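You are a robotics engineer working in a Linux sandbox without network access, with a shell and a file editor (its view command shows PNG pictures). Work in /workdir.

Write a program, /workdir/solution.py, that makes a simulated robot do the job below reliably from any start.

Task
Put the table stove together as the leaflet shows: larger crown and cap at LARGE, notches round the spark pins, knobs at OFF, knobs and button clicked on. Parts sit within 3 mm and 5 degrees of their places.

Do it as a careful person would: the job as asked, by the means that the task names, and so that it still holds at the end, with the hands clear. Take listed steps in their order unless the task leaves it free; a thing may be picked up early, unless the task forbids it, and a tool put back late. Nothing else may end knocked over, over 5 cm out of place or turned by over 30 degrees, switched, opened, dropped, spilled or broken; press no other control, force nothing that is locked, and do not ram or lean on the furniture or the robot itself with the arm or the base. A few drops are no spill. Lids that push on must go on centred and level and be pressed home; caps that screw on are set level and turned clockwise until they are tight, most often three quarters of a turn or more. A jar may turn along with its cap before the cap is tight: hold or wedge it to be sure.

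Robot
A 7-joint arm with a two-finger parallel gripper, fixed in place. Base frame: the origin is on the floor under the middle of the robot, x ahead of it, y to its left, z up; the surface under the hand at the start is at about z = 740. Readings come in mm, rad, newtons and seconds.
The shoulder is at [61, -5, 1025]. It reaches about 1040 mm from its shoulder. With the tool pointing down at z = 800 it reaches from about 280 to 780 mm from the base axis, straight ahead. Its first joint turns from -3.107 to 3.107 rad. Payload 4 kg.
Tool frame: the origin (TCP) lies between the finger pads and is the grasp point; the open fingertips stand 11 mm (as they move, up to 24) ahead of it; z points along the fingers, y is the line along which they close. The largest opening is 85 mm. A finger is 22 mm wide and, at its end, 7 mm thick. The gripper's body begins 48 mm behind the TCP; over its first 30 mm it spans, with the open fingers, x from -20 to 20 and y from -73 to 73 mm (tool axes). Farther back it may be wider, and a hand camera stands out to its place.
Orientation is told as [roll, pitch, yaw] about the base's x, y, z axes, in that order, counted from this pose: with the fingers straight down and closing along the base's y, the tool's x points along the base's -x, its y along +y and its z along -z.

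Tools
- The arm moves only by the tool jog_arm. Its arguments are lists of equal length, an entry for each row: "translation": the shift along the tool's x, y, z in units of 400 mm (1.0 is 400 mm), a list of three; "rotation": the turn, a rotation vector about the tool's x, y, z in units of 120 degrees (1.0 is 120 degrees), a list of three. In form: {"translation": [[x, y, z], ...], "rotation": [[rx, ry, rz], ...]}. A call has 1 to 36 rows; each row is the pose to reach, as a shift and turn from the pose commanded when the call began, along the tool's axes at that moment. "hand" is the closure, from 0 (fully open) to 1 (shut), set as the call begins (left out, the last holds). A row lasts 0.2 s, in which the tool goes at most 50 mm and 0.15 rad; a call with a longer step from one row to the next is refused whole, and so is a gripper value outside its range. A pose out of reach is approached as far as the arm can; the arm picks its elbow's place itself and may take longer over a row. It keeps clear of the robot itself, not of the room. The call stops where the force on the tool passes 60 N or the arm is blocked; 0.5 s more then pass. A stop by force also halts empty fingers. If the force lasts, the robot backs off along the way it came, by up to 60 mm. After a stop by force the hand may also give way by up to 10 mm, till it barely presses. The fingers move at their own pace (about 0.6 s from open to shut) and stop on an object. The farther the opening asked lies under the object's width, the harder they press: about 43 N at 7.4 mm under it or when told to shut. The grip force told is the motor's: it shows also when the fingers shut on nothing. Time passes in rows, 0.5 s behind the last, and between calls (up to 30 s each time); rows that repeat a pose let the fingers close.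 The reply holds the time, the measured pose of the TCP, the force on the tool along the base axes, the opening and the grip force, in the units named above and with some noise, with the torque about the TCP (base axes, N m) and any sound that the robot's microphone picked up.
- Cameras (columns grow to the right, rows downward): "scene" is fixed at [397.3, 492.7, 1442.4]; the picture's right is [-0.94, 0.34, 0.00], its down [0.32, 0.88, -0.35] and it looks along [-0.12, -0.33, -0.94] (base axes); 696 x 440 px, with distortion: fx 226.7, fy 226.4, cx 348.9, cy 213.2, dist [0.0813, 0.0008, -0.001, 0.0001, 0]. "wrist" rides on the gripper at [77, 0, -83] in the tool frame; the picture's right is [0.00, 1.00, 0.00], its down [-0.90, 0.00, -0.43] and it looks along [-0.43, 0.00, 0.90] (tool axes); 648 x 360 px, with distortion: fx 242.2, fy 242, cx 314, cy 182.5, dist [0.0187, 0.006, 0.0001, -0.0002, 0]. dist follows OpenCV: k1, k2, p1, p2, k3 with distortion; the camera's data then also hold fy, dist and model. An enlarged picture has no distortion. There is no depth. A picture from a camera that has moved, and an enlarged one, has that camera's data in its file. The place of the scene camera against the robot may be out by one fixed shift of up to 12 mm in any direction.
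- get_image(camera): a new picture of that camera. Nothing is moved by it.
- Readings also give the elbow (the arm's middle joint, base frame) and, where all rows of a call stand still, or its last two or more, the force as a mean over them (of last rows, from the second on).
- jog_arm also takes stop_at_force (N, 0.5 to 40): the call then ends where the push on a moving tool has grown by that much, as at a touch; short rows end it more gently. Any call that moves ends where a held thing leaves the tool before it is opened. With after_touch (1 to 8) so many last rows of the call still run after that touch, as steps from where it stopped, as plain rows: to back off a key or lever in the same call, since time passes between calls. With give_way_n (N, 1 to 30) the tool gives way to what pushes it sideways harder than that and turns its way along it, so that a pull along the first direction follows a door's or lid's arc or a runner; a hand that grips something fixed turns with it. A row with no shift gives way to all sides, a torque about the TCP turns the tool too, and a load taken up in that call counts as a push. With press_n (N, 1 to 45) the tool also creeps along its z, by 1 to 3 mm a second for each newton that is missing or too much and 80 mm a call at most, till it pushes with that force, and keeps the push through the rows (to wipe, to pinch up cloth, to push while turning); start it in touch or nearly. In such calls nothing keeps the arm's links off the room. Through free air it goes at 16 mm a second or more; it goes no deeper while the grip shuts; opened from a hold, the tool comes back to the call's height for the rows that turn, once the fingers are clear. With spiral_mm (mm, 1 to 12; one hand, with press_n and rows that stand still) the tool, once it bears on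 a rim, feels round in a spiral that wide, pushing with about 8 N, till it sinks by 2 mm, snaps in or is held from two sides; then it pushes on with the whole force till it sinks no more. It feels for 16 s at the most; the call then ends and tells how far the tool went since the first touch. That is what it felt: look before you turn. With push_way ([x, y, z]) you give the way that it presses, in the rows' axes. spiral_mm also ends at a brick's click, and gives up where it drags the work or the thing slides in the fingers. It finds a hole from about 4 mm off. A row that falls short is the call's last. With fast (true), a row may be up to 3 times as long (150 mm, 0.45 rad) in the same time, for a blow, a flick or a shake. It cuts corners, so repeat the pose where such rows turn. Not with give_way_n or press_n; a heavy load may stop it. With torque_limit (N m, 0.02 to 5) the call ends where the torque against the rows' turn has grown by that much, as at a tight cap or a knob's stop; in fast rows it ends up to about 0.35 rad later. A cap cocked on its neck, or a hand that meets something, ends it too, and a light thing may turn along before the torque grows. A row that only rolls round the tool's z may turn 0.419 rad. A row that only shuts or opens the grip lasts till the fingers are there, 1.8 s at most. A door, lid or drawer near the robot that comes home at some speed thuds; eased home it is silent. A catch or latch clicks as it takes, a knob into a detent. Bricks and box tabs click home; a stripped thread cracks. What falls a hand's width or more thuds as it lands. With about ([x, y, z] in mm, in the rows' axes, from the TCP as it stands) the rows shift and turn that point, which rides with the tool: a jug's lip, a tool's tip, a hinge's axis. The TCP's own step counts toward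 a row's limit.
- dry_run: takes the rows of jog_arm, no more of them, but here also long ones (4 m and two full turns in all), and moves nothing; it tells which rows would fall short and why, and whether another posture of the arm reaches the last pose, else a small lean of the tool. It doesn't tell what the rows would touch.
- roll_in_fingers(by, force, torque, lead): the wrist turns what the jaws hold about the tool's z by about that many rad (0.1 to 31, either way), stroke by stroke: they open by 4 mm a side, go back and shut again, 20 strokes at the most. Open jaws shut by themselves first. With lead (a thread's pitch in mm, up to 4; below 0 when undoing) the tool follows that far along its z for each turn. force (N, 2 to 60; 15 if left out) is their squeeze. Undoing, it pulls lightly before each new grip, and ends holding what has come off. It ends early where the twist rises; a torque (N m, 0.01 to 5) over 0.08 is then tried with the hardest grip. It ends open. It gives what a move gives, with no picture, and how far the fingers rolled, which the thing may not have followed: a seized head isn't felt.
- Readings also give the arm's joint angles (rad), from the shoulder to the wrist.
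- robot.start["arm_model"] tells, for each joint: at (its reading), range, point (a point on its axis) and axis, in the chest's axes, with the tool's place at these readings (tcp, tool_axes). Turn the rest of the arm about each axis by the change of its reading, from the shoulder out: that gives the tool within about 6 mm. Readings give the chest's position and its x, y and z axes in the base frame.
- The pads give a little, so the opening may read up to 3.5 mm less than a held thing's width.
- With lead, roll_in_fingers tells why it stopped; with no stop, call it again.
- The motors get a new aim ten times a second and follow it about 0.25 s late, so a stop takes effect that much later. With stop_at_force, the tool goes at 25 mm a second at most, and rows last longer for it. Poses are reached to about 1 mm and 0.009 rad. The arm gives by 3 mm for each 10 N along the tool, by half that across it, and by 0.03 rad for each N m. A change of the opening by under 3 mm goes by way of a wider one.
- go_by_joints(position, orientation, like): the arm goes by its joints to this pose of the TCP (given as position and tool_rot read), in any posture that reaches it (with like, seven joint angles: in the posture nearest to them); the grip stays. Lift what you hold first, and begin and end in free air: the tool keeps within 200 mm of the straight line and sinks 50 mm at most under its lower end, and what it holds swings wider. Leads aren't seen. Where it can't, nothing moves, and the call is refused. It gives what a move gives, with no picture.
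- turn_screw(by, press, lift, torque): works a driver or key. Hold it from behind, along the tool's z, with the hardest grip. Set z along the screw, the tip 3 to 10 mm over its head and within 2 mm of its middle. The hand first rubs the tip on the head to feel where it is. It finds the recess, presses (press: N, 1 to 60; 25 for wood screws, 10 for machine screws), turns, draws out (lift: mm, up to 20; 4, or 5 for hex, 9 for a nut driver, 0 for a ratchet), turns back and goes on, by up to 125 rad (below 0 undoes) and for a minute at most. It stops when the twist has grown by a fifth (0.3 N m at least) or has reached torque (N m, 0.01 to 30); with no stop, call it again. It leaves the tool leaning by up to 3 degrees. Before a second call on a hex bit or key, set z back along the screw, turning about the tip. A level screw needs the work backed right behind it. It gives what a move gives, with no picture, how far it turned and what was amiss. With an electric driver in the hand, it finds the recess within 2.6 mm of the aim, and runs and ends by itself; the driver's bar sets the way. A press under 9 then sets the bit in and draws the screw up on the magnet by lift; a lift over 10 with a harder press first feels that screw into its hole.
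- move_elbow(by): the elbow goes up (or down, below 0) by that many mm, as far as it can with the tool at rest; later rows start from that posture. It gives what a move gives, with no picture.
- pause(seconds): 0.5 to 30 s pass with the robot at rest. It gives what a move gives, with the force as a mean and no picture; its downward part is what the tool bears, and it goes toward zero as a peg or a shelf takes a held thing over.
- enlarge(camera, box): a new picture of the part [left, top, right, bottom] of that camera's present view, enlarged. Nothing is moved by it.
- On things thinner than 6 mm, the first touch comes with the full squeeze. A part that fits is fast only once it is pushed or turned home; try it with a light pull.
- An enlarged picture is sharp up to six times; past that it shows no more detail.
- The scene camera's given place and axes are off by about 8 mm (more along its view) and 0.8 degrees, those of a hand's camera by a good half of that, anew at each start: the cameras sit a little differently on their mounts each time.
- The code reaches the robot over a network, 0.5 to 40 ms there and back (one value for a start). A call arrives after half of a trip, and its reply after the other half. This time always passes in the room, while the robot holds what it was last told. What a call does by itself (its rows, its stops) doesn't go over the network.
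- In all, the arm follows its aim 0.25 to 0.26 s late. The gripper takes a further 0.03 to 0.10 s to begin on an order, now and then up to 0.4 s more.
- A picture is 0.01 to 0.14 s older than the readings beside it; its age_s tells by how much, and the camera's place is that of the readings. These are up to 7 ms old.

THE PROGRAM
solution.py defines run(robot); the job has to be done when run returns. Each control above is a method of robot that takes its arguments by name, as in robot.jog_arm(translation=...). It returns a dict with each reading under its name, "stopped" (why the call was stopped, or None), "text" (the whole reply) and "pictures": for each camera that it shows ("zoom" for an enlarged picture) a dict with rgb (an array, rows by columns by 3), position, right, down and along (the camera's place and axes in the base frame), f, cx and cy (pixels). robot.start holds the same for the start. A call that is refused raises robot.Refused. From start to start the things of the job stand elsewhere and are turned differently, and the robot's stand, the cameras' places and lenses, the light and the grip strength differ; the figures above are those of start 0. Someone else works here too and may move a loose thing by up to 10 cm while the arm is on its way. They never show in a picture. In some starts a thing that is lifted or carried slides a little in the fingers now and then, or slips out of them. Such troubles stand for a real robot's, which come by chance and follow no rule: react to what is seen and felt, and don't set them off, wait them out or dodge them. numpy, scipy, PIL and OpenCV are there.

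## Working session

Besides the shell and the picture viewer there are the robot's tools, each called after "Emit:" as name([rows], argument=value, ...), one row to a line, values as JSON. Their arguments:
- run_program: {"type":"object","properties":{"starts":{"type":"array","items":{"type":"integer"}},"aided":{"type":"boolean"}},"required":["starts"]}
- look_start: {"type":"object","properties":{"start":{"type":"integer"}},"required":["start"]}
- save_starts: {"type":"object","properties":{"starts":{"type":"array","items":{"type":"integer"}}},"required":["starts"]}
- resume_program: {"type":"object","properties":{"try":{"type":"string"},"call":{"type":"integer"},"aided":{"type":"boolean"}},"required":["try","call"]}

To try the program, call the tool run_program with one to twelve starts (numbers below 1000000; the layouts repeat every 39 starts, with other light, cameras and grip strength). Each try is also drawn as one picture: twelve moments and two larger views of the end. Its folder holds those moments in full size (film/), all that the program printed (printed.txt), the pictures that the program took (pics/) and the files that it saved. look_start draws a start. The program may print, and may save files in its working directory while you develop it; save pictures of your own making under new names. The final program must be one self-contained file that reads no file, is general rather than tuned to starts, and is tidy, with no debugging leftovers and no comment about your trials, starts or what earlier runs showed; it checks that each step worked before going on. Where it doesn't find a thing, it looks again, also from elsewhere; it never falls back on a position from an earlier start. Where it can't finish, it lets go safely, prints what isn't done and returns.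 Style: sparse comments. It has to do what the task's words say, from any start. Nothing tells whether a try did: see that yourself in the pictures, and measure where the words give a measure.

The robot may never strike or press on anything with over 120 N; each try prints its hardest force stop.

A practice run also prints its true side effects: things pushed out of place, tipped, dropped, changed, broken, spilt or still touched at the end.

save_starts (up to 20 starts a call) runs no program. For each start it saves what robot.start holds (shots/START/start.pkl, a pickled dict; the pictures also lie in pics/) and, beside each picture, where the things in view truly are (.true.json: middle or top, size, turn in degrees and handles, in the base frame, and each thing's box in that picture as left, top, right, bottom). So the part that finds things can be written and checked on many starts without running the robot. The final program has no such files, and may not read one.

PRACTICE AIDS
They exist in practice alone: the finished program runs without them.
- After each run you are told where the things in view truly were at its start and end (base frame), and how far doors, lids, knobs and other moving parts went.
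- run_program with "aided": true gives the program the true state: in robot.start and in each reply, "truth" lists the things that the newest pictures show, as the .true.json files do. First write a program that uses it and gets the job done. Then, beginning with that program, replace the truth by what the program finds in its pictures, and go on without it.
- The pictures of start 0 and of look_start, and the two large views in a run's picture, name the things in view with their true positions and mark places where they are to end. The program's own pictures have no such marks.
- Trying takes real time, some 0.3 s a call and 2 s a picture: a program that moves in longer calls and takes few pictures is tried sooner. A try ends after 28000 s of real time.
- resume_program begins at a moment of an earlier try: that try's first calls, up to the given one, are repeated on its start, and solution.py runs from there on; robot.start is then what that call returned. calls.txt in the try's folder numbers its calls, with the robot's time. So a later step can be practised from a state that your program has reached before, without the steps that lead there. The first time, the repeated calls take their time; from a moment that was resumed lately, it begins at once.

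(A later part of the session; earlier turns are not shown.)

Emit:
run_program(starts=[168,169,170,171,172,173,174,175], aided=true)

```text
start 168: the program ran to its end; ended at 1481 s after 1149 calls; force stops 0; side effects: none; picture: runs/042_start168/film.png
truly, at the start (base frame, mm): table stove middle [459.0, 79.0, 780.0], turned -88.0 degrees; drip pan middle [362.0, 548.0, 751.0], turned -90.0 degrees; large notched crown middle [570.0, 381.0, 754.0], turned -10.0 degrees; large flame cap middle [495.0, 376.0, 750.0], turned -90.0 degrees; square pan support middle [542.0, 526.0, 767.0], turned -90.0 degrees; knob bezel middle [407.0, 368.0, 753.0], turned -90.0 degrees; drip pan middle [360.0, -379.0, 751.0], turned 39.0 degrees; small notched crown middle [613.0, -232.0, 754.0], turned 50.0 degrees; small flame cap middle [473.0, -225.0, 750.0], turned -7.0 degrees; square pan support middle [541.0, -367.0, 767.0], turned -90.0 degrees; knob bezel middle [405.0, -210.0, 753.0], turned -90.0 degrees; pointer knob middle [328.0, 430.0, 756.0], turned 105.0 degrees; pointer knob middle [267.0, -108.0, 752.0], turned 98.0 degrees; spark button middle [400.0, -275.0, 751.0], turned -108.0 degrees; small burner tray middle [465.0, -315.0, 745.0], turned -90.0 degrees
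truly, at the end (base frame, mm): table stove middle [459.0, 79.0, 780.0], turned -88.0 degrees; drip pan middle [475.0, 190.0, 802.0], turned -142.0 degrees; large notched crown middle [475.0, 189.0, 813.0], turned -178.0 degrees; large flame cap middle [476.0, 190.0, 825.0], turned -121.0 degrees; square pan support middle [476.0, 189.0, 818.0], turned -88.0 degrees; knob bezel middle [348.0, 184.0, 797.0], turned -148.0 degrees; drip pan middle [484.0, -31.0, 802.0], turned 154.0 degrees; small notched crown middle [484.0, -31.0, 813.0], turned -178.0 degrees; small flame cap middle [484.0, -30.0, 825.0], turned 16.0 degrees; square pan support middle [484.0, -29.0, 818.0], turned -88.0 degrees; knob bezel middle [357.0, -36.0, 797.0], turned -10.0 degrees; pointer knob middle [348.0, 184.0, 813.0], turned -92.0 degrees; pointer knob middle [510.0, -330.0, 756.0], turned -120.0 degrees; spark button middle [400.0, -275.0, 751.0], turned -108.0 degrees; small burner tray middle [465.0, -315.0, 745.0], turned -90.0 degrees; striped cloth middle [752.0, -495.0, 763.0]
Trying again: DROP.
Trying again: DROP.
Trying again: DROP.
Trying again: DROP.
Trying again: DROP.
Trying again: DROP.
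Trying again: the knob does not go home.
Trying again: the knob does not go home.
Trying again: the knob does not go home.
Trying again: the knob does not go home.
Trying again: the knob does not go home.
Trying again: the knob does not go home.
Trying again: the knob does not go home.
Trying again: the knob does not go home.
Trying again: the knob does not go home.
Trying again: the knob does not go home.
Trying again: the knob does not go home.
Trying again: the knob does not go home.
Trying again: the knob does not go home.
Trying again: the knob does not go home.
Trying again: the knob does not go home.
Stopped: the knob could not be seated. Not in place: knob, knob, spark button.

start 169: the program ran to its end; ended at 1047 s after 671 calls; force stops 0; side effects: none; picture: runs/042_start169/film.png
truly, at the start (base frame, mm): table stove middle [476.0, 132.0, 780.0], turned -92.0 degrees; drip pan middle [361.0, 600.0, 751.0], turned -90.0 degrees; large notched crown middle [577.0, 466.0, 754.0], turned -53.0 degrees; large flame cap middle [493.0, 427.0, 750.0], turned -90.0 degrees; square pan support middle [537.0, 655.0, 766.0], turned 73.0 degrees; knob bezel middle [405.0, 420.0, 753.0], turned -90.0 degrees; drip pan middle [361.0, -340.0, 751.0], turned -90.0 degrees; small notched crown middle [674.0, -165.0, 750.0], turned -179.0 degrees; small flame cap middle [493.0, -167.0, 750.0], turned -90.0 degrees; square pan support middle [523.0, -382.0, 766.0], turned 179.0 degrees; knob bezel middle [405.0, -160.0, 753.0], turned -90.0 degrees; pointer knob middle [279.0, 322.0, 752.0], turned 36.0 degrees; pointer knob middle [337.0, -160.0, 756.0], turned -60.0 degrees; spark button middle [410.0, -238.0, 751.0], turned 74.0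 degrees; small burner tray middle [465.0, -265.0, 745.0], turned -90.0 degrees
truly, at the end (base frame, mm): table stove middle [476.0, 132.0, 780.0], turned -92.0 degrees; drip pan middle [501.0, 242.0, 802.0], turned -154.0 degrees; large notched crown middle [499.0, 242.0, 813.0], turned 177.0 degrees; large flame cap middle [498.0, 242.0, 825.0], turned -177.0 degrees; square pan support middle [500.0, 242.0, 818.0], turned -2.0 degrees; knob bezel middle [372.0, 247.0, 797.0], turned -79.0 degrees; drip pan middle [490.0, 22.0, 802.0], turned -43.0 degrees; small notched crown middle [491.0, 22.0, 813.0], turned 175.0 degrees; small flame cap middle [490.0, 22.0, 825.0], turned -32.0 degrees; square pan support middle [491.0, 22.0, 818.0], turned 178.0 degrees; knob bezel middle [364.0, 27.0, 797.0], turned 2.0 degrees; pointer knob middle [373.0, 247.0, 813.0], turned -92.0 degrees; pointer knob middle [364.0, 27.0, 813.0], turned -92.0 degrees; spark button middle [369.0, 137.0, 805.0], turned -177.0 degrees; stove leaflet middle [758.0, 173.0, 873.0], turned -90.0 degrees
Trying again: DROP.
Trying again: the large crown has moved.
Trying again: DROP.
Trying again: DROP.
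Trying again: DROP.
Trying again: DROP.
Trying again: DROP.
Trying again: DROP.
Trying again: DROP.
Trying again: the spark button cannot be gripped where it lies.
The stove is put together.

start 170: the program ran to its end; ended at 1109 s after 738 calls; force stops 0; side effects: none; picture: runs/042_start170/film.png
truly, at the start (base frame, mm): table stove middle [492.0, -73.0, 780.0], turned -91.0 degrees; drip pan middle [353.0, 370.0, 751.0], turned 53.0 degrees; large notched crown middle [680.0, 236.0, 750.0], turned 49.0 degrees; large flame cap middle [553.0, 215.0, 750.0], turned -143.0 degrees; square pan support middle [541.0, 377.0, 767.0], turned -90.0 degrees; knob bezel middle [405.0, 220.0, 753.0], turned -90.0 degrees; drip pan middle [361.0, -540.0, 751.0], turned -90.0 degrees; small notched crown middle [683.0, -350.0, 750.0], turned -56.0 degrees; small flame cap middle [546.0, -361.0, 750.0], turned -164.0 degrees; square pan support middle [541.0, -517.0, 767.0], turned -90.0 degrees; knob bezel middle [405.0, -360.0, 753.0], turned -90.0 degrees; pointer knob middle [314.0, 243.0, 756.0], turned -97.0 degrees; pointer knob middle [337.0, -360.0, 756.0], turned -60.0 degrees; spark button middle [342.0, -417.0, 751.0], turned 114.0 degrees; small burner tray middle [465.0, -465.0, 745.0], turned -90.0 degrees
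truly, at the end (base frame, mm): table stove middle [492.0, -73.0, 780.0], turned -91.0 degrees; drip pan middle [513.0, 36.0, 802.0], turned 11.0 degrees; large notched crown middle [514.0, 36.0, 813.0], turned 178.0 degrees; large flame cap middle [515.0, 37.0, 825.0], turned -109.0 degrees; square pan support middle [514.0, 37.0, 818.0], turned -91.0 degrees; knob bezel middle [383.0, -182.0, 797.0], turned 178.0 degrees; drip pan middle [509.0, -182.0, 802.0], turned -33.0 degrees; small notched crown middle [511.0, -184.0, 813.0], turned -178.0 degrees; small flame cap middle [510.0, -185.0, 825.0], turned -161.0 degrees; square pan support middle [510.0, -183.0, 818.0], turned -91.0 degrees; knob bezel middle [386.0, 38.0, 797.0], turned -96.0 degrees; pointer knob middle [387.0, 39.0, 813.0], turned -90.0 degrees; pointer knob middle [383.0, -181.0, 813.0], turned -91.0 degrees; spark button middle [385.0, -71.0, 805.0], turned 166.0 degrees; stove leaflet middle [793.0, -81.0, 873.0], turned -93.0 degrees
Trying again: DROP.
Trying again: DROP.
Trying again: DROP.
Trying again: the small cap is not between the fingers.
Trying again: DROP.
Trying again: DROP.
Trying again: DROP.
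Trying again: DROP.
Trying again: DROP.
Trying again: DROP.
The stove is put together.

start 171: the program ran to its end; ended at 1039 s after 693 calls; force stops 0; side effects: none; picture: runs/042_start171/film.png
truly, at the start (base frame, mm): table stove middle [375.0, 346.0, 780.0], turned -45.0 degrees; drip pan middle [-13.0, 576.0, 751.0], turned 43.0 degrees; large notched crown middle [387.0, 705.0, 750.0], turned -132.0 degrees; large flame cap middle [177.0, 592.0, 750.0], turned -50.0 degrees; square pan support middle [50.0, 766.0, 766.0], turned -151.0 degrees; knob bezel middle [131.0, 513.0, 753.0], turned -45.0 degrees; drip pan middle [637.0, -56.0, 751.0], turned -45.0 degrees; small notched crown middle [640.0, 235.0, 754.0], turned -33.0 degrees; small flame cap middle [608.0, 160.0, 750.0], turned -45.0 degrees; square pan support middle [748.0, 88.0, 767.0], turned -45.0 degrees; knob bezel middle [541.0, 103.0, 753.0], turned -45.0 degrees; pointer knob middle [106.0, 376.0, 752.0], turned -44.0 degrees; pointer knob middle [480.0, 29.0, 756.0], turned 83.0 degrees; spark button middle [536.0, 6.0, 751.0], turned 55.0 degrees
truly, at the end (base frame, mm): table stove middle [375.0, 346.0, 780.0], turned -45.0 degrees; drip pan middle [311.0, 439.0, 802.0], turned 60.0 degrees; large notched crown middle [311.0, 438.0, 813.0], turned -135.0 degrees; large flame cap middle [312.0, 439.0, 825.0], turned -62.0 degrees; square pan support middle [311.0, 438.0, 818.0], turned -135.0 degrees; knob bezel middle [222.0, 349.0, 797.0], turned -44.0 degrees; drip pan middle [467.0, 283.0, 802.0], turned 2.0 degrees; small notched crown middle [467.0, 283.0, 813.0], turned -135.0 degrees; small flame cap middle [468.0, 284.0, 825.0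], turned 1.0 degrees; square pan support middle [467.0, 283.0, 818.0], turned -45.0 degrees; knob bezel middle [377.0, 193.0, 797.0], turned -126.0 degrees; pointer knob middle [221.0, 349.0, 813.0], turned -45.0 degrees; pointer knob middle [377.0, 193.0, 813.0], turned -45.0 degrees; spark button middle [299.0, 271.0, 805.0], turned 99.0 degrees; stove leaflet middle [663.0, 509.0, 873.0], turned -41.0 degrees
Trying again: DROP.
Trying again: DROP.
Trying again: DROP.
Trying again: DROP.
Trying again: DROP.
Trying again: DROP.
Trying again: the spark button is not between the fingers.
Trying again: the spark button is not between the fingers.
Trying again: the spark button is not between the fingers.
The stove is put together.

start 172: the program ran to its end; ended at 852 s after 577 calls; force stops 0; side effects: none; picture: runs/042_start172/film.png
truly, at the start (base frame, mm): table stove middle [491.0, -21.0, 780.0], turned -93.0 degrees; drip pan middle [361.0, 450.0, 751.0], turned -90.0 degrees; large notched crown middle [691.0, 272.0, 750.0], turned 158.0 degrees; large flame cap middle [493.0, 277.0, 750.0], turned -90.0 degrees; square pan support middle [541.0, 427.0, 767.0], turned -90.0 degrees; knob bezel middle [405.0, 270.0, 753.0], turned -90.0 degrees; drip pan middle [351.0, -483.0, 751.0], turned -75.0 degrees; small notched crown middle [652.0, -316.0, 751.0], turned 35.0 degrees; small flame cap middle [518.0, -324.0, 750.0], turned -167.0 degrees; square pan support middle [541.0, -467.0, 767.0], turned -90.0 degrees; knob bezel middle [405.0, -310.0, 753.0], turned -90.0 degrees; pointer knob middle [339.0, 332.0, 756.0], turned -122.0 degrees; pointer knob middle [407.0, -358.0, 756.0], turned -89.0 degrees; spark button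 middle [330.0, -390.0, 751.0], turned -175.0 degrees; large burner tray middle [465.0, 375.0, 745.0], turned -90.0 degrees
truly, at the end (base frame, mm): table stove middle [491.0, -21.0, 780.0], turned -93.0 degrees; drip pan middle [516.0, 89.0, 802.0], turned -153.0 degrees; large notched crown middle [516.0, 88.0, 813.0], turned 177.0 degrees; large flame cap middle [515.0, 89.0, 825.0], turned -172.0 degrees; square pan support middle [516.0, 87.0, 818.0], turned -93.0 degrees; knob bezel middle [390.0, 94.0, 797.0], turned -121.0 degrees; drip pan middle [504.0, -131.0, 802.0], turned -70.0 degrees; small notched crown middle [504.0, -132.0, 813.0], turned 177.0 degrees; small flame cap middle [505.0, -131.0, 825.0], turned -130.0 degrees; square pan support middle [505.0, -131.0, 818.0], turned -93.0 degrees; knob bezel middle [378.0, -125.0, 797.0], turned 54.0 degrees; pointer knob middle [390.0, 95.0, 813.0], turned -93.0 degrees; pointer knob middle [378.0, -125.0, 813.0], turned -93.0 degrees; spark button middle [384.0, -15.0, 805.0], turned -127.0 degrees; stove leaflet middle [808.0, -77.0, 873.0], turned -87.0 degrees
Trying again: DROP.
Trying again: DROP.
Trying again: DROP.
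Trying again: DROP.
Trying again: DROP.
Trying again: DROP.
Trying again: DROP.
The stove is put together.

start 173: the program ran to its end; ended at 996 s after 645 calls; force stops 0; side effects: none; picture: runs/042_start173/film.png
truly, at the start (base frame, mm): table stove middle [476.0, 31.0, 780.0], turned -93.0 degrees; drip pan middle [353.0, 463.0, 751.0], turned 34.0 degrees; large notched crown middle [585.0, 327.0, 754.0], turned 145.0 degrees; large flame cap middle [493.0, 327.0, 750.0], turned -90.0 degrees; square pan support middle [541.0, 477.0, 767.0], turned -90.0 degrees; knob bezel middle [405.0, 320.0, 753.0], turned -90.0 degrees; drip pan middle [361.0, -440.0, 751.0], turned -90.0 degrees; small notched crown middle [626.0, -265.0, 754.0], turned 38.0 degrees; small flame cap middle [493.0, -267.0, 750.0], turned -90.0 degrees; square pan support middle [541.0, -417.0, 767.0], turned -90.0 degrees; knob bezel middle [405.0, -260.0, 753.0], turned -90.0 degrees; pointer knob middle [258.0, 239.0, 752.0], turned 120.0 degrees; pointer knob middle [351.0, -308.0, 756.0], turned 80.0 degrees; spark button middle [335.0, -359.0, 751.0], turned -140.0 degrees; stove leaflet middle [791.0, 49.0, 873.0], turned -101.0 degrees
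truly, at the end (base frame, mm): table stove middle [476.0, 31.0, 780.0], turned -93.0 degrees; drip pan middle [502.0, 138.0, 802.0], turned -9.0 degrees; large notched crown middle [502.0, 139.0, 813.0], turned 177.0 degrees; large flame cap middle [503.0, 139.0, 825.0], turned 174.0 degrees; square pan support middle [502.0, 139.0, 818.0], turned -93.0 degrees; knob bezel middle [375.0, 146.0, 797.0], turned 112.0 degrees; drip pan middle [489.0, -81.0, 802.0], turned -46.0 degrees; small notched crown middle [489.0, -81.0, 813.0], turned 177.0 degrees; small flame cap middle [489.0, -81.0, 825.0], turned -20.0 degrees; square pan support middle [490.0, -81.0, 818.0], turned -93.0 degrees; knob bezel middle [362.0, -73.0, 797.0], turned -112.0 degrees; pointer knob middle [375.0, 147.0, 813.0], turned -93.0 degrees; pointer knob middle [362.0, -73.0, 813.0], turned -93.0 degrees; spark button middle [369.0, 37.0, 805.0], turned -143.0 degrees; stove leaflet middle [791.0, 49.0, 873.0], turned -101.0 degrees
Trying again: DROP.
Trying again: DROP.
Trying again: DROP.
Trying again: DROP.
Trying again: DROP.
Trying again: DROP.
The stove is put together.

start 174: the program ran to its end; ended at 819 s after 536 calls; force stops 0; side effects: none; picture: runs/042_start174/film.png
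truly, at the start (base frame, mm): table stove middle [371.0, 345.0, 780.0], turned -43.0 degrees; drip pan middle [-41.0, 612.0, 751.0], turned -5.0 degrees; large notched crown middle [253.0, 645.0, 754.0], turned -170.0 degrees; large flame cap middle [188.0, 580.0, 750.0], turned -45.0 degrees; square pan support middle [129.0, 746.0, 766.0], turned -45.0 degrees; knob bezel middle [131.0, 513.0, 753.0], turned -45.0 degrees; drip pan middle [637.0, -56.0, 751.0], turned -45.0 degrees; small notched crown middle [731.0, 296.0, 750.0], turned 55.0 degrees; small flame cap middle [609.0, 179.0, 750.0], turned 61.0 degrees; square pan support middle [748.0, 88.0, 767.0], turned -45.0 degrees; knob bezel middle [541.0, 103.0, 753.0], turned -45.0 degrees; pointer knob middle [28.0, 421.0, 752.0], turned 97.0 degrees; pointer knob middle [587.0, 74.0, 756.0], turned -131.0 degrees; spark button middle [553.0, -6.0, 751.0], turned -87.0 degrees
truly, at the end (base frame, mm): table stove middle [371.0, 345.0, 780.0], turned -43.0 degrees; drip pan middle [304.0, 433.0, 802.0], turned -45.0 degrees; large notched crown middle [303.0, 433.0, 813.0], turned -133.0 degrees; large flame cap middle [303.0, 433.0, 825.0], turned -88.0 degrees; square pan support middle [303.0, 433.0, 818.0], turned -132.0 degrees; knob bezel middle [218.0, 340.0, 797.0], turned -158.0 degrees; drip pan middle [466.0, 284.0, 802.0], turned -6.0 degrees; small notched crown middle [465.0, 285.0, 813.0], turned -131.0 degrees; small flame cap middle [464.0, 285.0, 825.0], turned 130.0 degrees; square pan support middle [465.0, 285.0, 818.0], turned -42.0 degrees; knob bezel middle [380.0, 191.0, 797.0], turned 6.0 degrees; pointer knob middle [218.0, 340.0, 813.0], turned -43.0 degrees; pointer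 knob middle [380.0, 192.0, 813.0], turned -42.0 degrees; spark button middle [299.0, 266.0, 805.0], turned 32.0 degrees
Trying again: the arm was stopped on its way: stopped in row 2: the held thing left the tool; the commanded pose is now the measured one.
Trying again: DROP.
Trying again: DROP.
Trying again: DROP.
Trying again: DROP.
Trying again: DROP.
Trying again: DROP.
The stove is put together.

start 175: the program ran to its end; ended at 1248 s after 846 calls; force stops 0; side effects: none; picture: runs/042_start175/film.png
truly, at the start (base frame, mm): table stove middle [472.0, -26.0, 780.0], turned -90.0 degrees; drip pan middle [350.0, 416.0, 751.0], turned 22.0 degrees; large notched crown middle [617.0, 255.0, 754.0], turned -135.0 degrees; large flame cap middle [493.0, 277.0, 750.0], turned -90.0 degrees; square pan support middle [541.0, 427.0, 767.0], turned -90.0 degrees; knob bezel middle [405.0, 270.0, 753.0], turned -90.0 degrees; drip pan middle [372.0, -491.0, 751.0], turned -89.0 degrees; small notched crown middle [634.0, -312.0, 754.0], turned -75.0 degrees; small flame cap middle [502.0, -317.0, 750.0], turned -89.0 degrees; square pan support middle [556.0, -546.0, 766.0], turned -80.0 degrees; knob bezel middle [414.0, -311.0, 753.0], turned -89.0 degrees; pointer knob middle [294.0, 112.0, 752.0], turned -83.0 degrees; pointer knob middle [348.0, -376.0, 756.0], turned 11.0 degrees; spark button middle [423.0, -405.0, 751.0], turned 111.0 degrees; small burner tray middle [475.0, -415.0, 745.0], turned -89.0 degrees
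truly, at the end (base frame, mm): table stove middle [472.0, -26.0, 780.0], turned -90.0 degrees; drip pan middle [492.0, 83.0, 802.0], turned 10.0 degrees; large notched crown middle [492.0, 84.0, 813.0], turned 180.0 degrees; large flame cap middle [493.0, 84.0, 825.0], turned -172.0 degrees; square pan support middle [492.0, 84.0, 818.0], turned -90.0 degrees; knob bezel middle [365.0, 83.0, 797.0], turned 142.0 degrees; drip pan middle [493.0, -137.0, 802.0], turned -18.0 degrees; small notched crown middle [492.0, -136.0, 813.0], turned 180.0 degrees; small flame cap middle [493.0, -137.0, 825.0], turned -56.0 degrees; square pan support middle [493.0, -136.0, 818.0], turned -90.0 degrees; knob bezel middle [366.0, -136.0, 797.0], turned -134.0 degrees; pointer knob middle [365.0, 84.0, 813.0], turned -89.0 degrees; pointer knob middle [366.0, -136.0, 813.0], turned -88.0 degrees; spark button middle [365.0, -26.0, 805.0], turned -164.0 degrees; stove leaflet middle [785.0, -68.0, 873.0], turned -91.0 degrees
Trying again: DROP.
Trying again: DROP.
Trying again: DROP.
Trying again: the arm was stopped on its way: stopped in row 3: the held thing left the tool; the commanded pose is now the measured one.
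Trying again: the large cap has moved.
Trying again: the large cap slipped out of the fingers.
Trying again: DROP.
Trying again: DROP.
Trying again: the knob is not between the fingers.
Trying again: the knob is not between the fingers.
Trying again: the knob has moved.
Trying again: the knob is not between the fingers.
Trying again: the knob has moved.
Trying again: DROP.
Trying again: DROP.
Trying again: the knob does not sit right.
Trying again: DROP.
Trying again: DROP.
The stove is put together.
```

```bash
cd /workdir; for r in runs/042_*; do echo $r; grep -E '>>>|cpu' $r/log.txt | grep -v 'again: DROP' | cut -c1-130 | uniq -c | head -40; done
```

```text
runs/042_start168
      2 >>> search drip pan misses
      1 >>> DROP drip pan from [222. -23.  28.] to [238. -23.  -8.] tilt 45 call 84
     23 >>> search drip pan misses
      1 >>> search drip pan stray
      1 >>> search large crown level
      1 >>> DROP large crown from [-276.  111.   16.] to [-273.  108.  -41.] tilt 0 call 205
      1 >>> search pan support misses
      1 >>> search pan support level
      1 >>> DROP pan support from [-375.   82.   12.] to [-373.   82.  -28.] tilt 0 call 317
      1 >>> search knob bezel stray
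      1 >>> DROP knob bezel from [-109. -107.   35.] to [-110. -108.    2.] tilt 0 call 389
      1 >>> in its seat knob bezel
      1 >>> search knob bezel stray
      1 >>> DROP knob bezel from [ 110. -107.   35.] to [ 110. -108.    2.] tilt 0 call 426
      1 >>> in its seat knob bezel
      1 >>> search knob level
      1 >>> DROP knob from [-110. -107.   38.] to [-110. -108.   19.] tilt 0 call 454
      1 >>> Trying again: the knob does not go home.
      1 >>> put down leaning 0 call 498
      1 >>> aside
      1 >>> search knob misses
      1 >>> Trying again: the knob does not go home.
      1 >>> put down leaning 0 call 576
      1 >>> aside
      1 >>> Trying again: the knob does not go home.
      1 >>> put down leaning 0 call 620
      1 >>> aside
      1 >>> Trying again: the knob does not go home.
      1 >>> put down leaning 0 call 664
      1 >>> aside
      1 >>> Trying again: the knob does not go home.
      1 >>> put down leaning 0 call 708
      1 >>> aside
      1 >>> Trying again: the knob does not go home.
      1 >>> put down leaning 0 call 752
      1 >>> aside
      1 >>> Trying again: the knob does not go home.
      1 >>> put down leaning 0 call 796
      1 >>> aside
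      1 >>> Trying again: the knob does not go home.
runs/042_start169
      1 >>> search large crown stray
      1 >>> DROP large crown from [-303.   77.   12.] to [-285.   78.  -41.] tilt 0 call 116
      1 >>> Trying again: the large crown has moved.
      1 >>> search large crown level
      1 >>> search small crown stray
      1 >>> DROP small crown from [110.  20.  43.] to [110.  21.  18.] tilt 0 call 176
      1 >>> in its seat small crown
      1 >>> search large cap stray
      1 >>> DROP large cap from [-163.   16.   46.] to [-196.    8.    6.] tilt 0 call 216
      1 >>> reopen large crown True
      1 >>> in its seat large crown
      1 >>> high way 294
      1 >>> search pan support stray
      1 >>> DROP pan support from [-128.   22.   69.] to [-129.   22.   23.] tilt 0 call 314
      1 >>> search knob bezel stray
      1 >>> DROP knob bezel from [-194.  -95.   37.] to [-190.  -97.    2.] tilt 0 call 397
      1 >>> search knob bezel stray
      1 >>> DROP knob bezel from [156. -96.  59.] to [154. -97.   2.] tilt 0 call 452
      1 >>> dragged knob bezel [361.99 -33.44 794.61]
      1 >>> search knob stray
      1 >>> DROP knob from [ 165. -114.   22.] to [ 165. -115.   12.] tilt 0 call 541
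      1 >>> search spark button stray
      1 >>> DROP spark button from [249. -70.  21.] to [235. -69. -48.] tilt 0 call 594
      1 >>> untwist 597
      1 >>> dragged spark button [335.83 -97.59 739.8 ]
      1 >>> search spark button stray
      1 >>> Trying again: the spark button cannot be gripped where it lies.
      1 >>> search spark button level
      1 >>> The stove is put together.
      1 cpu 226.12852229 calls 671
runs/042_start170
      1 >>> search large crown level
      1 >>> DROP large crown from [-304.  175.   10.] to [-301.  159.  -44.] tilt 6 call 99
      1 >>> search small crown level
      1 >>> DROP small crown from [232. 149.  16.] to [219. 146. -44.] tilt 6 call 141
      1 >>> search large cap level
      1 >>> DROP large cap from [-171.   32.   45.] to [-307.   35.  -45.] tilt 180 call 180
      1 >>> reopen large crown True
      1 >>> in its seat large crown
      1 >>> put down leaning 75 call 218
      1 >>> Trying again: the small cap is not between the fingers.
      1 >>> search small cap level
      1 >>> search small cap stray
      1 >>> DROP small cap from [111.  20.  58.] to [110.  21.  30.] tilt 0 call 296
      1 >>> put down leaning 0 call 320
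      1 >>> reopen small crown False
      1 >>> reopen small crown True
      1 >>> in its seat small crown
      2 >>> search pan support misses
      1 >>> DROP pan support from [242.  32.  47.] to [249.  30.   0.] tilt 19 call 399
      1 >>> search pan support stray
      1 >>> search knob bezel stray
      1 >>> DROP knob bezel from [204. -85.  38.] to [187. -89.   2.] tilt 0 call 465
      1 >>> search knob bezel stray
      1 >>> DROP knob bezel from [  30. -104.   35.] to [  40. -105.    2.] tilt 0 call 529
      1 >>> search knob stray
      1 >>> DROP knob from [ 229. -136.   17.] to [ 233. -124.  -39.] tilt 87 call 617
      1 >>> put down leaning 27 call 640
      1 >>> search spark button level
      1 >>> DROP spark button from [ 280. -135.   -4.] to [ 279. -140.  -44.] tilt 0 call 687
      1 >>> The stove is put together.
      1 cpu 187.747108516 calls 738
runs/042_start171
      1 >>> search large cap misses
      1 >>> search large cap stray
      1 >>> DROP large cap from [-110.   19.   60.] to [-111.   20.   31.] tilt 0 call 194
      1 >>> put down leaning 0 call 217
      1 >>> reopen large crown False
      1 >>> reopen large crown True
      1 >>> in its seat large crown
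      1 >>> high way 285
      1 >>> search pan support misses
      1 >>> search pan support level
      1 >>> DROP pan support from [-497.   62.   70.] to [-493.   67.  -28.] tilt 1 call 296
      1 >>> search knob bezel misses
      1 >>> search knob bezel stray
      1 >>> DROP knob bezel from [-170.  -89.   49.] to [-161.  -93.    3.] tilt 0 call 380
      1 >>> search knob bezel level
      1 >>> DROP knob bezel from [243. -69.  35.] to [246. -68. -41.] tilt 180 call 426
      1 >>> search knob stray
      1 >>> DROP knob from [-182. -153.   16.] to [-176. -175.  -38.] tilt 88 call 478
      1 >>> put down leaning 9 call 504
      1 >>> search spark button stray
      1 >>> DROP spark button from [  63. -110.   44.] to [  58. -109.    8.] tilt 0 call 586
      1 >>> Trying again: the spark button is not between the fingers.
      1 >>> search spark button level
      1 >>> Trying again: the spark button is not between the fingers.
      1 >>> search spark button level
      1 >>> Trying again: the spark button is not between the fingers.
      1 >>> search spark button level
      1 >>> The stove is put together.
      1 cpu 183.193713626 calls 693
runs/042_start172
      1 >>> search small crown level
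      1 >>> DROP small crown from [246. 140.  17.] to [259. 129. -40.] tilt 0 call 123
      1 >>> search pan support level
      1 >>> DROP pan support from [371.  62.  11.] to [367.  61. -27.] tilt 0 call 230
      1 >>> search knob bezel stray
      1 >>> DROP knob bezel from [-110. -106.   35.] to [-109. -106.    3.] tilt 0 call 287
      1 >>> in its seat knob bezel
      1 >>> search knob bezel stray
      1 >>> DROP knob bezel from [ 129. -104.   63.] to [ 127. -110.   12.] tilt 27 call 324
      1 >>> search knob stray
      1 >>> DROP knob from [-109. -107.   38.] to [-110. -106.   20.] tilt 0 call 381
      1 >>> search knob stray
      1 >>> DROP knob from [ 117. -107.   51.] to [ 168. -111.   13.] tilt 137 call 441
      1 >>> put down leaning 27 call 466
      1 >>> untwist 497
      1 >>> search spark button stray
      1 >>> DROP spark button from [ 178. -123.   30.] to [ 176. -124.    8.] tilt 0 call 526
      1 >>> The stove is put together.
      1 cpu 150.244984367 calls 577
runs/042_start173
      1 >>> search large cap stray
      1 >>> DROP large cap from [-180.   13.   43.] to [-187.   11.   11.] tilt 17 call 153
      1 >>> reopen large crown True
      1 >>> in its seat large crown
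      1 >>> search small cap stray
      1 >>> DROP small cap from [197.  28.  37.] to [196.  28.   6.] tilt 0 call 228
      1 >>> reopen small crown True
      1 >>> in its seat small crown
      1 >>> search pan support stray
      1 >>> DROP pan support from [176.  33.  51.] to [172.  32.  24.] tilt 16 call 320
      1 >>> search knob bezel misses
      1 >>> search knob bezel stray
      1 >>> DROP knob bezel from [-154. -104.   58.] to [-153. -103.    2.] tilt 0 call 382
      1 >>> search knob bezel stray
      1 >>> DROP knob bezel from [208. -80.  41.] to [207. -82.   5.] tilt 6 call 440
      1 >>> untwist 443
      1 >>> search spark button stray
      1 >>> DROP spark button from [ 105. -109.   47.] to [  79. -107.    7.] tilt 180 call 543
      1 >>> put down leaning 99 call 568
      1 >>> put down leaning 25 call 592
      1 >>> The stove is put together.
      1 cpu 180.85128725 calls 645
runs/042_start174
      1 >>> Trying again: the arm was stopped on its way: stopped in row 2: the held thing left the tool; the commanded pose is now the me
      1 >>> search large crown stray
      1 >>> search pan support stray
      1 >>> DROP pan support from [111.  20.  47.] to [109.  20.  23.] tilt 0 call 244
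      1 >>> in its seat pan support
      1 >>> search knob bezel level
      1 >>> DROP knob bezel from [-274.  -47.   14.] to [-275.  -34.  -43.] tilt 18 call 270
      1 >>> search knob bezel stray
      1 >>> DROP knob bezel from [ 113. -107.   62.] to [ 110. -107.    2.] tilt 0 call 328
      1 >>> in its seat knob bezel
      1 >>> search knob stray
      1 >>> DROP knob from [-186. -135.   15.] to [-185. -135.   12.] tilt 0 call 371
      1 >>> search knob stray
      1 >>> DROP knob from [145. -97.  56.] to [142. -98.  15.] tilt 10 call 431
      1 >>> search spark button stray
      1 >>> DROP spark button from [  81. -115.   45.] to [  73. -113.    7.] tilt 0 call 485
      1 >>> The stove is put together.
      1 cpu 157.167363701 calls 536
runs/042_start175
      1 >>> search drip pan stray
      1 >>> DROP drip pan from [-127.   14.   41.] to [-126.   15.   18.] tilt 12 call 70
      1 >>> search small crown stray
      1 >>> DROP small crown from [176.  73.  30.] to [177.  70.  10.] tilt 0 call 168
      1 >>> untwist 196
      1 >>> search large cap level
      1 >>> DROP large cap from [-288.   19.   10.] to [-291.   19.  -45.] tilt 0 call 215
      1 >>> reopen large crown True
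      1 >>> in its seat large crown
      1 >>> Trying again: the arm was stopped on its way: stopped in row 3: the held thing left the tool; the commanded pose is now the me
      1 >>> search large cap level
      1 >>> Trying again: the large cap has moved.
      1 >>> search large cap level
      1 >>> Trying again: the large cap slipped out of the fingers.
      1 >>> search large cap level
      1 >>> high way 342
      1 >>> search knob bezel stray
      1 >>> DROP knob bezel from [-136. -103.   61.] to [-132. -101.    5.] tilt 8 call 382
      1 >>> search knob bezel stray
      1 >>> DROP knob bezel from [216. -78.  39.] to [216. -78.   2.] tilt 0 call 439
      1 >>> Trying again: the knob is not between the fingers.
      1 >>> search knob level
      1 >>> Trying again: the knob is not between the fingers.
      1 >>> search knob level
      1 >>> Trying again: the knob has moved.
      1 >>> search knob level
      1 >>> Trying again: the knob is not between the fingers.
      1 >>> search knob level
      1 >>> Trying again: the knob has moved.
      1 >>> search knob level
      1 >>> search knob stray
      1 >>> DROP knob from [-109. -106.   38.] to [-110. -107.   19.] tilt 0 call 568
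      1 >>> in its seat knob
      1 >>> search knob stray
      1 >>> DROP knob from [ 182. -115.   15.] to [ 182. -113.   12.] tilt 0 call 631
      1 >>> UNSEATED knob
      1 >>> Trying again: the knob does not sit right.
      1 >>> search knob level
      1 >>> search knob stray
      1 >>> search spark button level
```

```bash
cd /workdir; grep -n -m2 'knob does not go home' runs/042_start168/log.txt; awk '/DROP knob from/{f=1} f' runs/042_start168/log.txt | grep -v '^ *[0-9]* \(check_load\|pick\|measure\)' | cut -c1-190 | head -90
```

```text
638:>>> Trying again: the knob does not go home.
755:>>> Trying again: the knob does not go home.
>>> DROP knob from [-110. -107.   38.] to [-110. -108.   19.] tilt 0 call 454
  455 jog {'translation': 12} [248.5 -98.5 873.9] [-0.13  0.2   0.41  2.35 -0.1   0.77  0.14] [ 0.7 -0.1  0.9] 0.0 19.8 
456 recognise<examine knob score 0.92 sight 1.00 swell 0.1 [ 0.1 -0.1 -0.2 -0.1 -0.3 -0.3] [ 267.5 -108.   739.4] lean 0.1 TRUE d=[ 0.5  0.1 -0.1] yaw 1 tilt 0
  457 jog {'translation': 4, 'hand': 0.48} [248.8 -98.4 874.1] [-0.13  0.2   0.41  2.35 -0.1   0.77  0.14] [ 0.2  0.7 -0.2] 44.9 0.0 
  458 jog {'translation': 3} [ 271.1 -109.3  817.8] [-0.17  0.4   0.37  2.36 -0.23  0.56  0.36] [-0.6  0.6  0.4] 44.4 0.0 
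  460 jog {'translation': 2} [ 270.6 -109.2  813.8] [-0.18  0.41  0.37  2.37 -0.24  0.55  0.36] [ 0.  -0.5  1. ] 44.4 0.0 
  461 jog {'translation': 10, 'stop_at_force': 4} [ 271.2 -109.4  769.3] [-0.27  0.56  0.26  2.4  -0.33  0.37  0.45] [-0.2  0.6  0.1] 44.4 0.0 
  462 jog {'translation': 4, 'hand': 0.7741176470588235} [ 271.3 -109.4  769.4] [-0.27  0.56  0.26  2.4  -0.33  0.37  0.45] [ 0.1 -0.5  0.5] 32.7 24.8 
  464 jog {'translation': 3} [ 271.  -109.3  799.8] [-0.21  0.46  0.33  2.38 -0.27  0.49  0.39] [0.3 0.  0.2] 32.7 24.6 
low way [43, 43, 43, 47, 56, 64, 69, 69, 69, 69, 69, 69, 69, 69, 69, 69, 69, 69, 69, 70, 78, 81, 86, 86, 86, 31, 31, 31, 31, 31, 28, 24, 28, 31, 38, 46, 50, 50] gap 26.0
  465 jog {'translation': 2} [ 271.1 -109.2  813.6] [-0.18  0.41  0.36  2.37 -0.23  0.55  0.36] [-0.3 -0.1  0. ] 32.7 24.7 
  466 jog {'translation': 18} [318.9  84.6 856.9] [ 0.34  0.29 -0.15  2.3   0.32  0.63  0.95] [ 0.   0.1 -1.3] 32.7 24.8 
  467 jog {'translation': 10} [343.1 186.1 869.1] [ 0.4   0.34 -0.38  2.17  0.45  0.65  1.53] [ 0.4  0.2 -1. ] 32.4 25.0 
  468 jog {'translation': 2} [343.4 186.5 863.2] [ 0.41  0.35 -0.37  2.18  0.47  0.63  1.51] [ 0.3  0.4 -0.3] 32.4 25.1 
slide knob [-0.3  0.2  0.  -0.3  0.2  4.2] 32.4
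  470 jog {'translation': 2} [344.4 186.9 859.9] [ 0.42  0.36 -0.36  2.18  0.46  0.62  1.46] [0.1 0.4 0.3] 32.4 25.1 
  471 jog {'translation': 11, 'stop_at_force': 6} [344.3 186.3 854.5] [ 0.43  0.38 -0.35  2.18  0.47  0.61  1.45] [-0.9  0.2  1.7] 32.4 25.0 snap stopped in row 4: the force on the tool chan
down knob [-0.4 -0.  25.   0.1  0.2  0.2] True [-0.9  0.2  1.7]
slide knob [-0.2  0.2  0.4  0.4 -0.3  2.2] 32.4
home knob False [-0.6  0.2 25.4  0.6 -0.1  2.5] ['snap']
  473 jog {'translation': 3} [344.3 187.3 884.8] [ 0.38  0.31 -0.4   2.14  0.4   0.7   1.52] [ 0.5 -0.4 -0.4] 32.4 24.9 
low way [60, 59] gap 34.0
  474 jog {'translation': 2} [344.3 187.2 884.4] [ 0.38  0.31 -0.4   2.14  0.4   0.7   1.52] [ 0.2  0.2 -0.6] 32.4 25.0 
  475 jog {'translation': 2} [345.1 186.1 883.1] [ 0.4   0.32 -0.38  2.14  0.41  0.71  1.47] [ 0.5  0.3 -0.4] 32.4 24.7 
  476 jog {'translation': 2} [344.8 186.  863. ] [ 0.43  0.36 -0.36  2.16  0.45  0.66  1.42] [-0.7  0.3  0. ] 32.4 25.3 
slide knob [-0.  0.  0. -0.  0.  0.] 32.4
  478 jog {'translation': 2} [345.7 186.9 858.9] [ 0.43  0.37 -0.35  2.17  0.47  0.64  1.41] [ 0.9 -0.3  0. ] 32.4 25.0 
  479 jog {'translation': 11, 'stop_at_force': 6} [345.4 187.1 854.1] [ 0.44  0.38 -0.34  2.17  0.48  0.62  1.39] [0.2 0.3 0.9] 32.4 25.4 stopped in row 4: the force on the tool changed by a
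down knob [ 0.5  0.6 25.   0.1 -0.2  0.1] True [0.2 0.3 0.9]
slide knob [-0.8  0.7  0.8  0.  -0.  -0.6] 32.4
home knob False [-0.3  1.3 25.8  0.1 -0.2 -0.4] []
  481 jog {'translation': 2} [344.4 186.3 884.8] [ 0.39  0.31 -0.39  2.13  0.41  0.72  1.47] [ 0.  -0.8  0.5] 32.4 24.8 
low way [61, 59] gap 35.0
  482 jog {'translation': 2} [344.4 186.3 884.4] [ 0.39  0.32 -0.39  2.13  0.41  0.72  1.47] [-0.8 -0.3  0.4] 32.4 25.0 
  483 jog {'translation': 2} [345.8 186.1 883.4] [ 0.39  0.33 -0.39  2.13  0.41  0.73  1.48] [-0.1  0.9 -0.1] 32.4 24.4 
  484 jog {'translation': 2} [345.  185.5 862.2] [ 0.42  0.36 -0.36  2.16  0.46  0.65  1.42] [ 0.2  0.2 -1. ] 32.4 24.5 
slide knob [ 0.7 -0.6 -0.5  0.2 -0.1  1.5] 32.4
  486 jog {'translation': 2} [345.3 186.5 858.5] [ 0.44  0.38 -0.35  2.16  0.48  0.65  1.38] [ 0.5  0.  -0.3] 32.4 24.6 
  487 jog {'translation': 11, 'stop_at_force': 6} [345.2 186.5 854.1] [ 0.45  0.39 -0.34  2.17  0.49  0.64  1.37] [-0.7  0.7 -0.2] 32.4 24.6 stopped in row 4: the force on the tool changed b
down knob [ 0.2 -0.2 25.3 -0.3 -0.4  0.2] True [-0.7  0.7 -0.2]
slide knob [ 0.  0.  0.  0. -0.  0.] 32.4
home knob False [ 0.2 -0.2 25.3 -0.3 -0.4  0.2] []
>>> Trying again: the knob does not go home.
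  489 jog {'translation': 3} [345.  186.7 884.1] [ 0.4   0.32 -0.39  2.13  0.41  0.73  1.45] [ 0.   0.4 -0.7] 32.4 25.0 
low way [60, 60, 60, 60, 52, 44, 38, 38, 38, 38, 38, 38, 38, 38, 41, 53, 60, 61, 61, 61, 61, 61, 61, 61, 61, 53, 43, 61, 61, 98, 85, 68, 56, 40, 40, 40, 40, 40, 40, 40, 40] gap 25.0
  490 jog {'translation': 2} [345.1 186.8 883.8] [ 0.4   0.32 -0.39  2.13  0.41  0.73  1.45] [-1.2  0.  -0.5] 32.4 25.1 
  491 jog {'translation': 18} [ 443.9 -121.2  885.5] [-0.11  0.49  0.17  1.79  0.03  0.98  0.72] [ 1.3 -0.2 -1.1] 32.4 25.2 
  492 jog {'translation': 11} [ 511.9 -333.3  811.7] [-0.45  0.95  0.4   1.18 -0.33  1.24  0.2 ] [ 0.2  0.2 -0.7] 32.4 25.4 
  493 jog {'translation': 2} [ 512.8 -332.6  808.5] [-0.45  0.95  0.4   1.19 -0.33  1.22  0.2 ] [1.2 0.2 0.2] 32.4 24.7 
slide knob [ 0.  0.  0.  0. -0.  0.] 32.4
  495 jog {'translation': 2} [ 513.5 -333.1  805.2] [-0.45  0.96  0.4   1.19 -0.34  1.21  0.2 ] [ 0.6 -0.7  0.1] 32.4 24.6 
  496 jog {'translation': 11, 'stop_at_force': 6} [ 513.8 -332.6  773. ] [-0.45  1.    0.39  1.2  -0.35  1.15  0.2 ] [0.2 0.9 1.4] 32.4 25.3 
down knob [-0.6  0.1 -1.9  0.2 -0.1 -0.1] False [0.2 0.9 1.4]
  497 jog {'translation': 4, 'hand': 0.48} [ 513.9 -332.7  771.9] [-0.45  1.    0.39  1.2  -0.35  1.15  0.2 ] [0.1 0.  0.7] 44.4 0.1 
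  498 jog {'translation': 3} [ 514.  -332.5  818.1] [-0.45  0.94  0.4   1.18 -0.32  1.24  0.19] [-0.8  0.   0. ] 44.4 0.1 
>>> put down leaning 0 call 498
>>> aside
  499 jog {'translation': 13} [249.8 -99.2 875.6] [-0.13  0.19  0.41  2.35 -0.1   0.77  0.13] [-0.2 -0.3 -0.3] 44.4 0.0 
  501 jog {'translation': 4} [ 291.4 -120.9  961.8] [-0.13  0.17  0.42  2.01 -0.07  1.21  0.1 ] [ 0.6 -0.5  1. ] 44.4 0.1 
503 stray1 knob score 0.67 sight 1.00 swell -0.1 [ 0.1  0.   0.1  0.1 -0.3  0.3] [362.2 -56.9 830.9] lean 143.8 TRUE d=[   9.9 -234.9    7.8] yaw 38 tilt 0
504 stray1 knob score 0.66 sight 1.00 swell -0.0 [ 0.  -0.   0.3 -0.4  0.   0.6] [362.1 -56.5 830.2] lean 143.1 TRUE d=[   9.6 -234.5    7.2] yaw 62 tilt 0
505 stray1 knob score 0.32 sight 1.00 swell 0.1 [ 0.2 -0.1  0.2 -0.4 -0.5  0.1] [406.4  36.4 809.1] lean 56.6 TRUE d=[  66.2 -154.4    3. ] yaw -128 tilt 0
506 stray1 knob score 0.42 sight 1.00 swell 0.0 [-0.   0.  -0.1 -0.2  0.1  0.3] [424.6 -32.9 808.9] lean 75.3 TRUE d=[  64.7 -219.3   -1. ] yaw 97 tilt 0
507 stray1 knob score 0.35 sight 1.00 swell -0.0 [ 0.1 -0.   0.  -0.  -0.   0. ] [402.1  84.4 803.1] lean 67.8 TRUE d=[ 60.6 -90.   -5.2] yaw 133 tilt 0
508 stray1 knob score 0.45 sight 1.00 swell -0.1 [-0.4  0.3  0.   0.1 -0.1  0.1] [410.1  30.3 830.7] lean 135.3 TRUE d=[  62.4 -162.5    8.8] yaw -141 tilt 0
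509 stray1 knob score 0.59 sight 0.91 swell -0.2 [-0.  -0.   0.  -0.  -0.   0.1] [ 355.3 -165.7  762.6] lean 89.7 TRUE d=[-155.8  176.8    6.6] yaw -179 tilt 0
510 stray1 knob score 0.44 sight 1.00 swell 0.1 [-0.   0.1 -0.   0.1  0.  -0.1] [410.6 108.7 810.9] lean 141.9 TRUE d=[ 62.8 -83.  -11.9] yaw -175 tilt 0
  511 jog {'translation': 4} [343.  -53.3 965.4] [ 0.05  0.16  0.28  1.98 -0.04  1.16  0.06] [-0.9  0.3 -0.9] 44.4 0.1 
  513 jog {'translation': 11} [360.5 -59.3 967.6] [0.09 0.21 0.09 1.93 0.22 1.18 0.81] [ 0.1 -0.5 -0.8] 44.4 0.1 
  515 jog {'translation': 18} [361.  -54.9 967.6] [ 0.02  0.24  0.5   1.93 -0.31  1.24 -0.59] [-0.6 -0.2 -0.3] 44.4 0.1 
  516 jog {'translation': 2} [361.1 -54.8 967.3] [ 0.02  0.22  0.51  1.95 -0.33  1.22 -0.64] [ 0.3  0.  -1.2] 44.4 0.1 
517 stray3 knob score 0.35 sight 1.00 swell -0.2 [-0.   0.  -0.   0.1  0.1 -0.4] [352.7 -40.8 805.8] lean 150.9 TRUE d=[   8.5 -220.1  -18.1] yaw -71 tilt 0
  518 jog {'translation': 11} [341.9 -52.7 965. ] [ 0.08  0.16  0.31  1.99 -0.05  1.15  0.07] [ 0.8 -0.2  0. ] 44.4 0.2 
  520 jog {'translation': 11} [359.8 -58.9 966.4] [0.13 0.21 0.12 1.94 0.21 1.18 0.81] [0.4 0.8 0.2] 44.4 0.2 
  522 jog {'translation': 18} [361.2 -54.4 966.7] [ 0.05  0.24  0.53  1.93 -0.32  1.23 -0.58] [-0.4  0.7 -0.3] 44.4 0.1 
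  523 jog {'translation': 2} [361.7 -54.  966.2] [ 0.05  0.23  0.55  1.95 -0.34  1.22 -0.63] [-0.1  0.1  0.6] 44.4 0.1 
524 stray3 knob score 0.31 sight 1.00 swell -0.0 [-0.  -0.1 -0.3 -0.7  0.  -0.7] [363.4 -55.7 834.3] lean 148.1 TRUE d=[  11.4 -234.5   10.7] yaw 67 tilt 0
  525 jog {'translation': 9} [ 310.6 -141.   888.6] [-0.09  0.15  0.48  2.32 -0.13  0.6   0.16] [-0.5 -0.1 -0.2] 44.4 0.0 
  527 jog {'translation': 12} [ 353.  -167.3  899.3] [-0.08  0.39  0.32  1.96  0.13  0.97  0.89] [0.3 0.  0.2] 44.4 0.0 
  529 jog {'translation': 18} [ 355.5 -163.4  899.1] [-0.17  0.45  0.73  1.96 -0.52  1.13 -0.36] [-0.5 -0.9 -0.1] 44.4 0.0 
  530 jog {'translation': 2} [ 355.1 -163.4  898.7] [-0.16  0.45  0.75  1.98 -0.55  1.11 -0.41] [0.7 0.6 0.3] 44.4 0.1 
531 stray3 knob score 0.36 sight 1.00 swell -0.0 [ 0.  -0.3  0.1 -0.7 -0.  -0.1] [ 356.2 -141.9  759. ] lean 116.0 TRUE d=[-154.9  176.9   -2.5] yaw -179 tilt 0
>>> search knob misses
  532 jog {'translation': 11} [ 461.2 -294.   866. ] [-0.31  0.56  0.47  1.8  -0.41  0.7   0.36] [ 0.4 -0.2  0.5] 44.4 0.1 
533 recognise<examine knob score 0.98 sight 1.00 swell 0.3 [ 0.  -0.1 -0.5 -0.3 -0.  -0.9] [ 511.2 -330.5  743.3] lean 0.1 TRUE d=[ 0.2 -0.5 -0.2] yaw -0 tilt 0
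  534 jog {'translation': 4, 'hand': 0.7588235294117647} [ 461.2 -293.9  866.1] [-0.31  0.56  0.47  1.8  -0.41  0.7   0.36] [ 0.  -1.1  0.1] 20.5 0.1 
  535 jog {'translation': 18} [ 502.1 -323.9  886.4] [-0.11  0.89  1.03  1.37 -0.73  1.3  -1.55] [ 0.2 -0.4 -0.6] 20.5 0.1 
  536 jog {'translation': 6} [ 511.1 -330.4  833.8] [-0.11  1.    1.07  1.41 -0.89  1.25 -1.91] [-0.1 -0.2  0.3] 20.5 0.0 
  538 jog {'translation': 2} [ 511.1 -329.5  829.1] [-0.11  1.01  1.06  1.41 -0.9   1.24 -1.9 ] [-0.6  0.1 -0.3] 20.5 0.0 
  539 jog {'translation': 9, 'stop_at_force': 4} [ 511.1 -329.9  783.8] [-0.13  1.07  1.02  1.44 -0.95  1.16 -1.87] [0.9 0.  0.4] 20.5 0.1 
```

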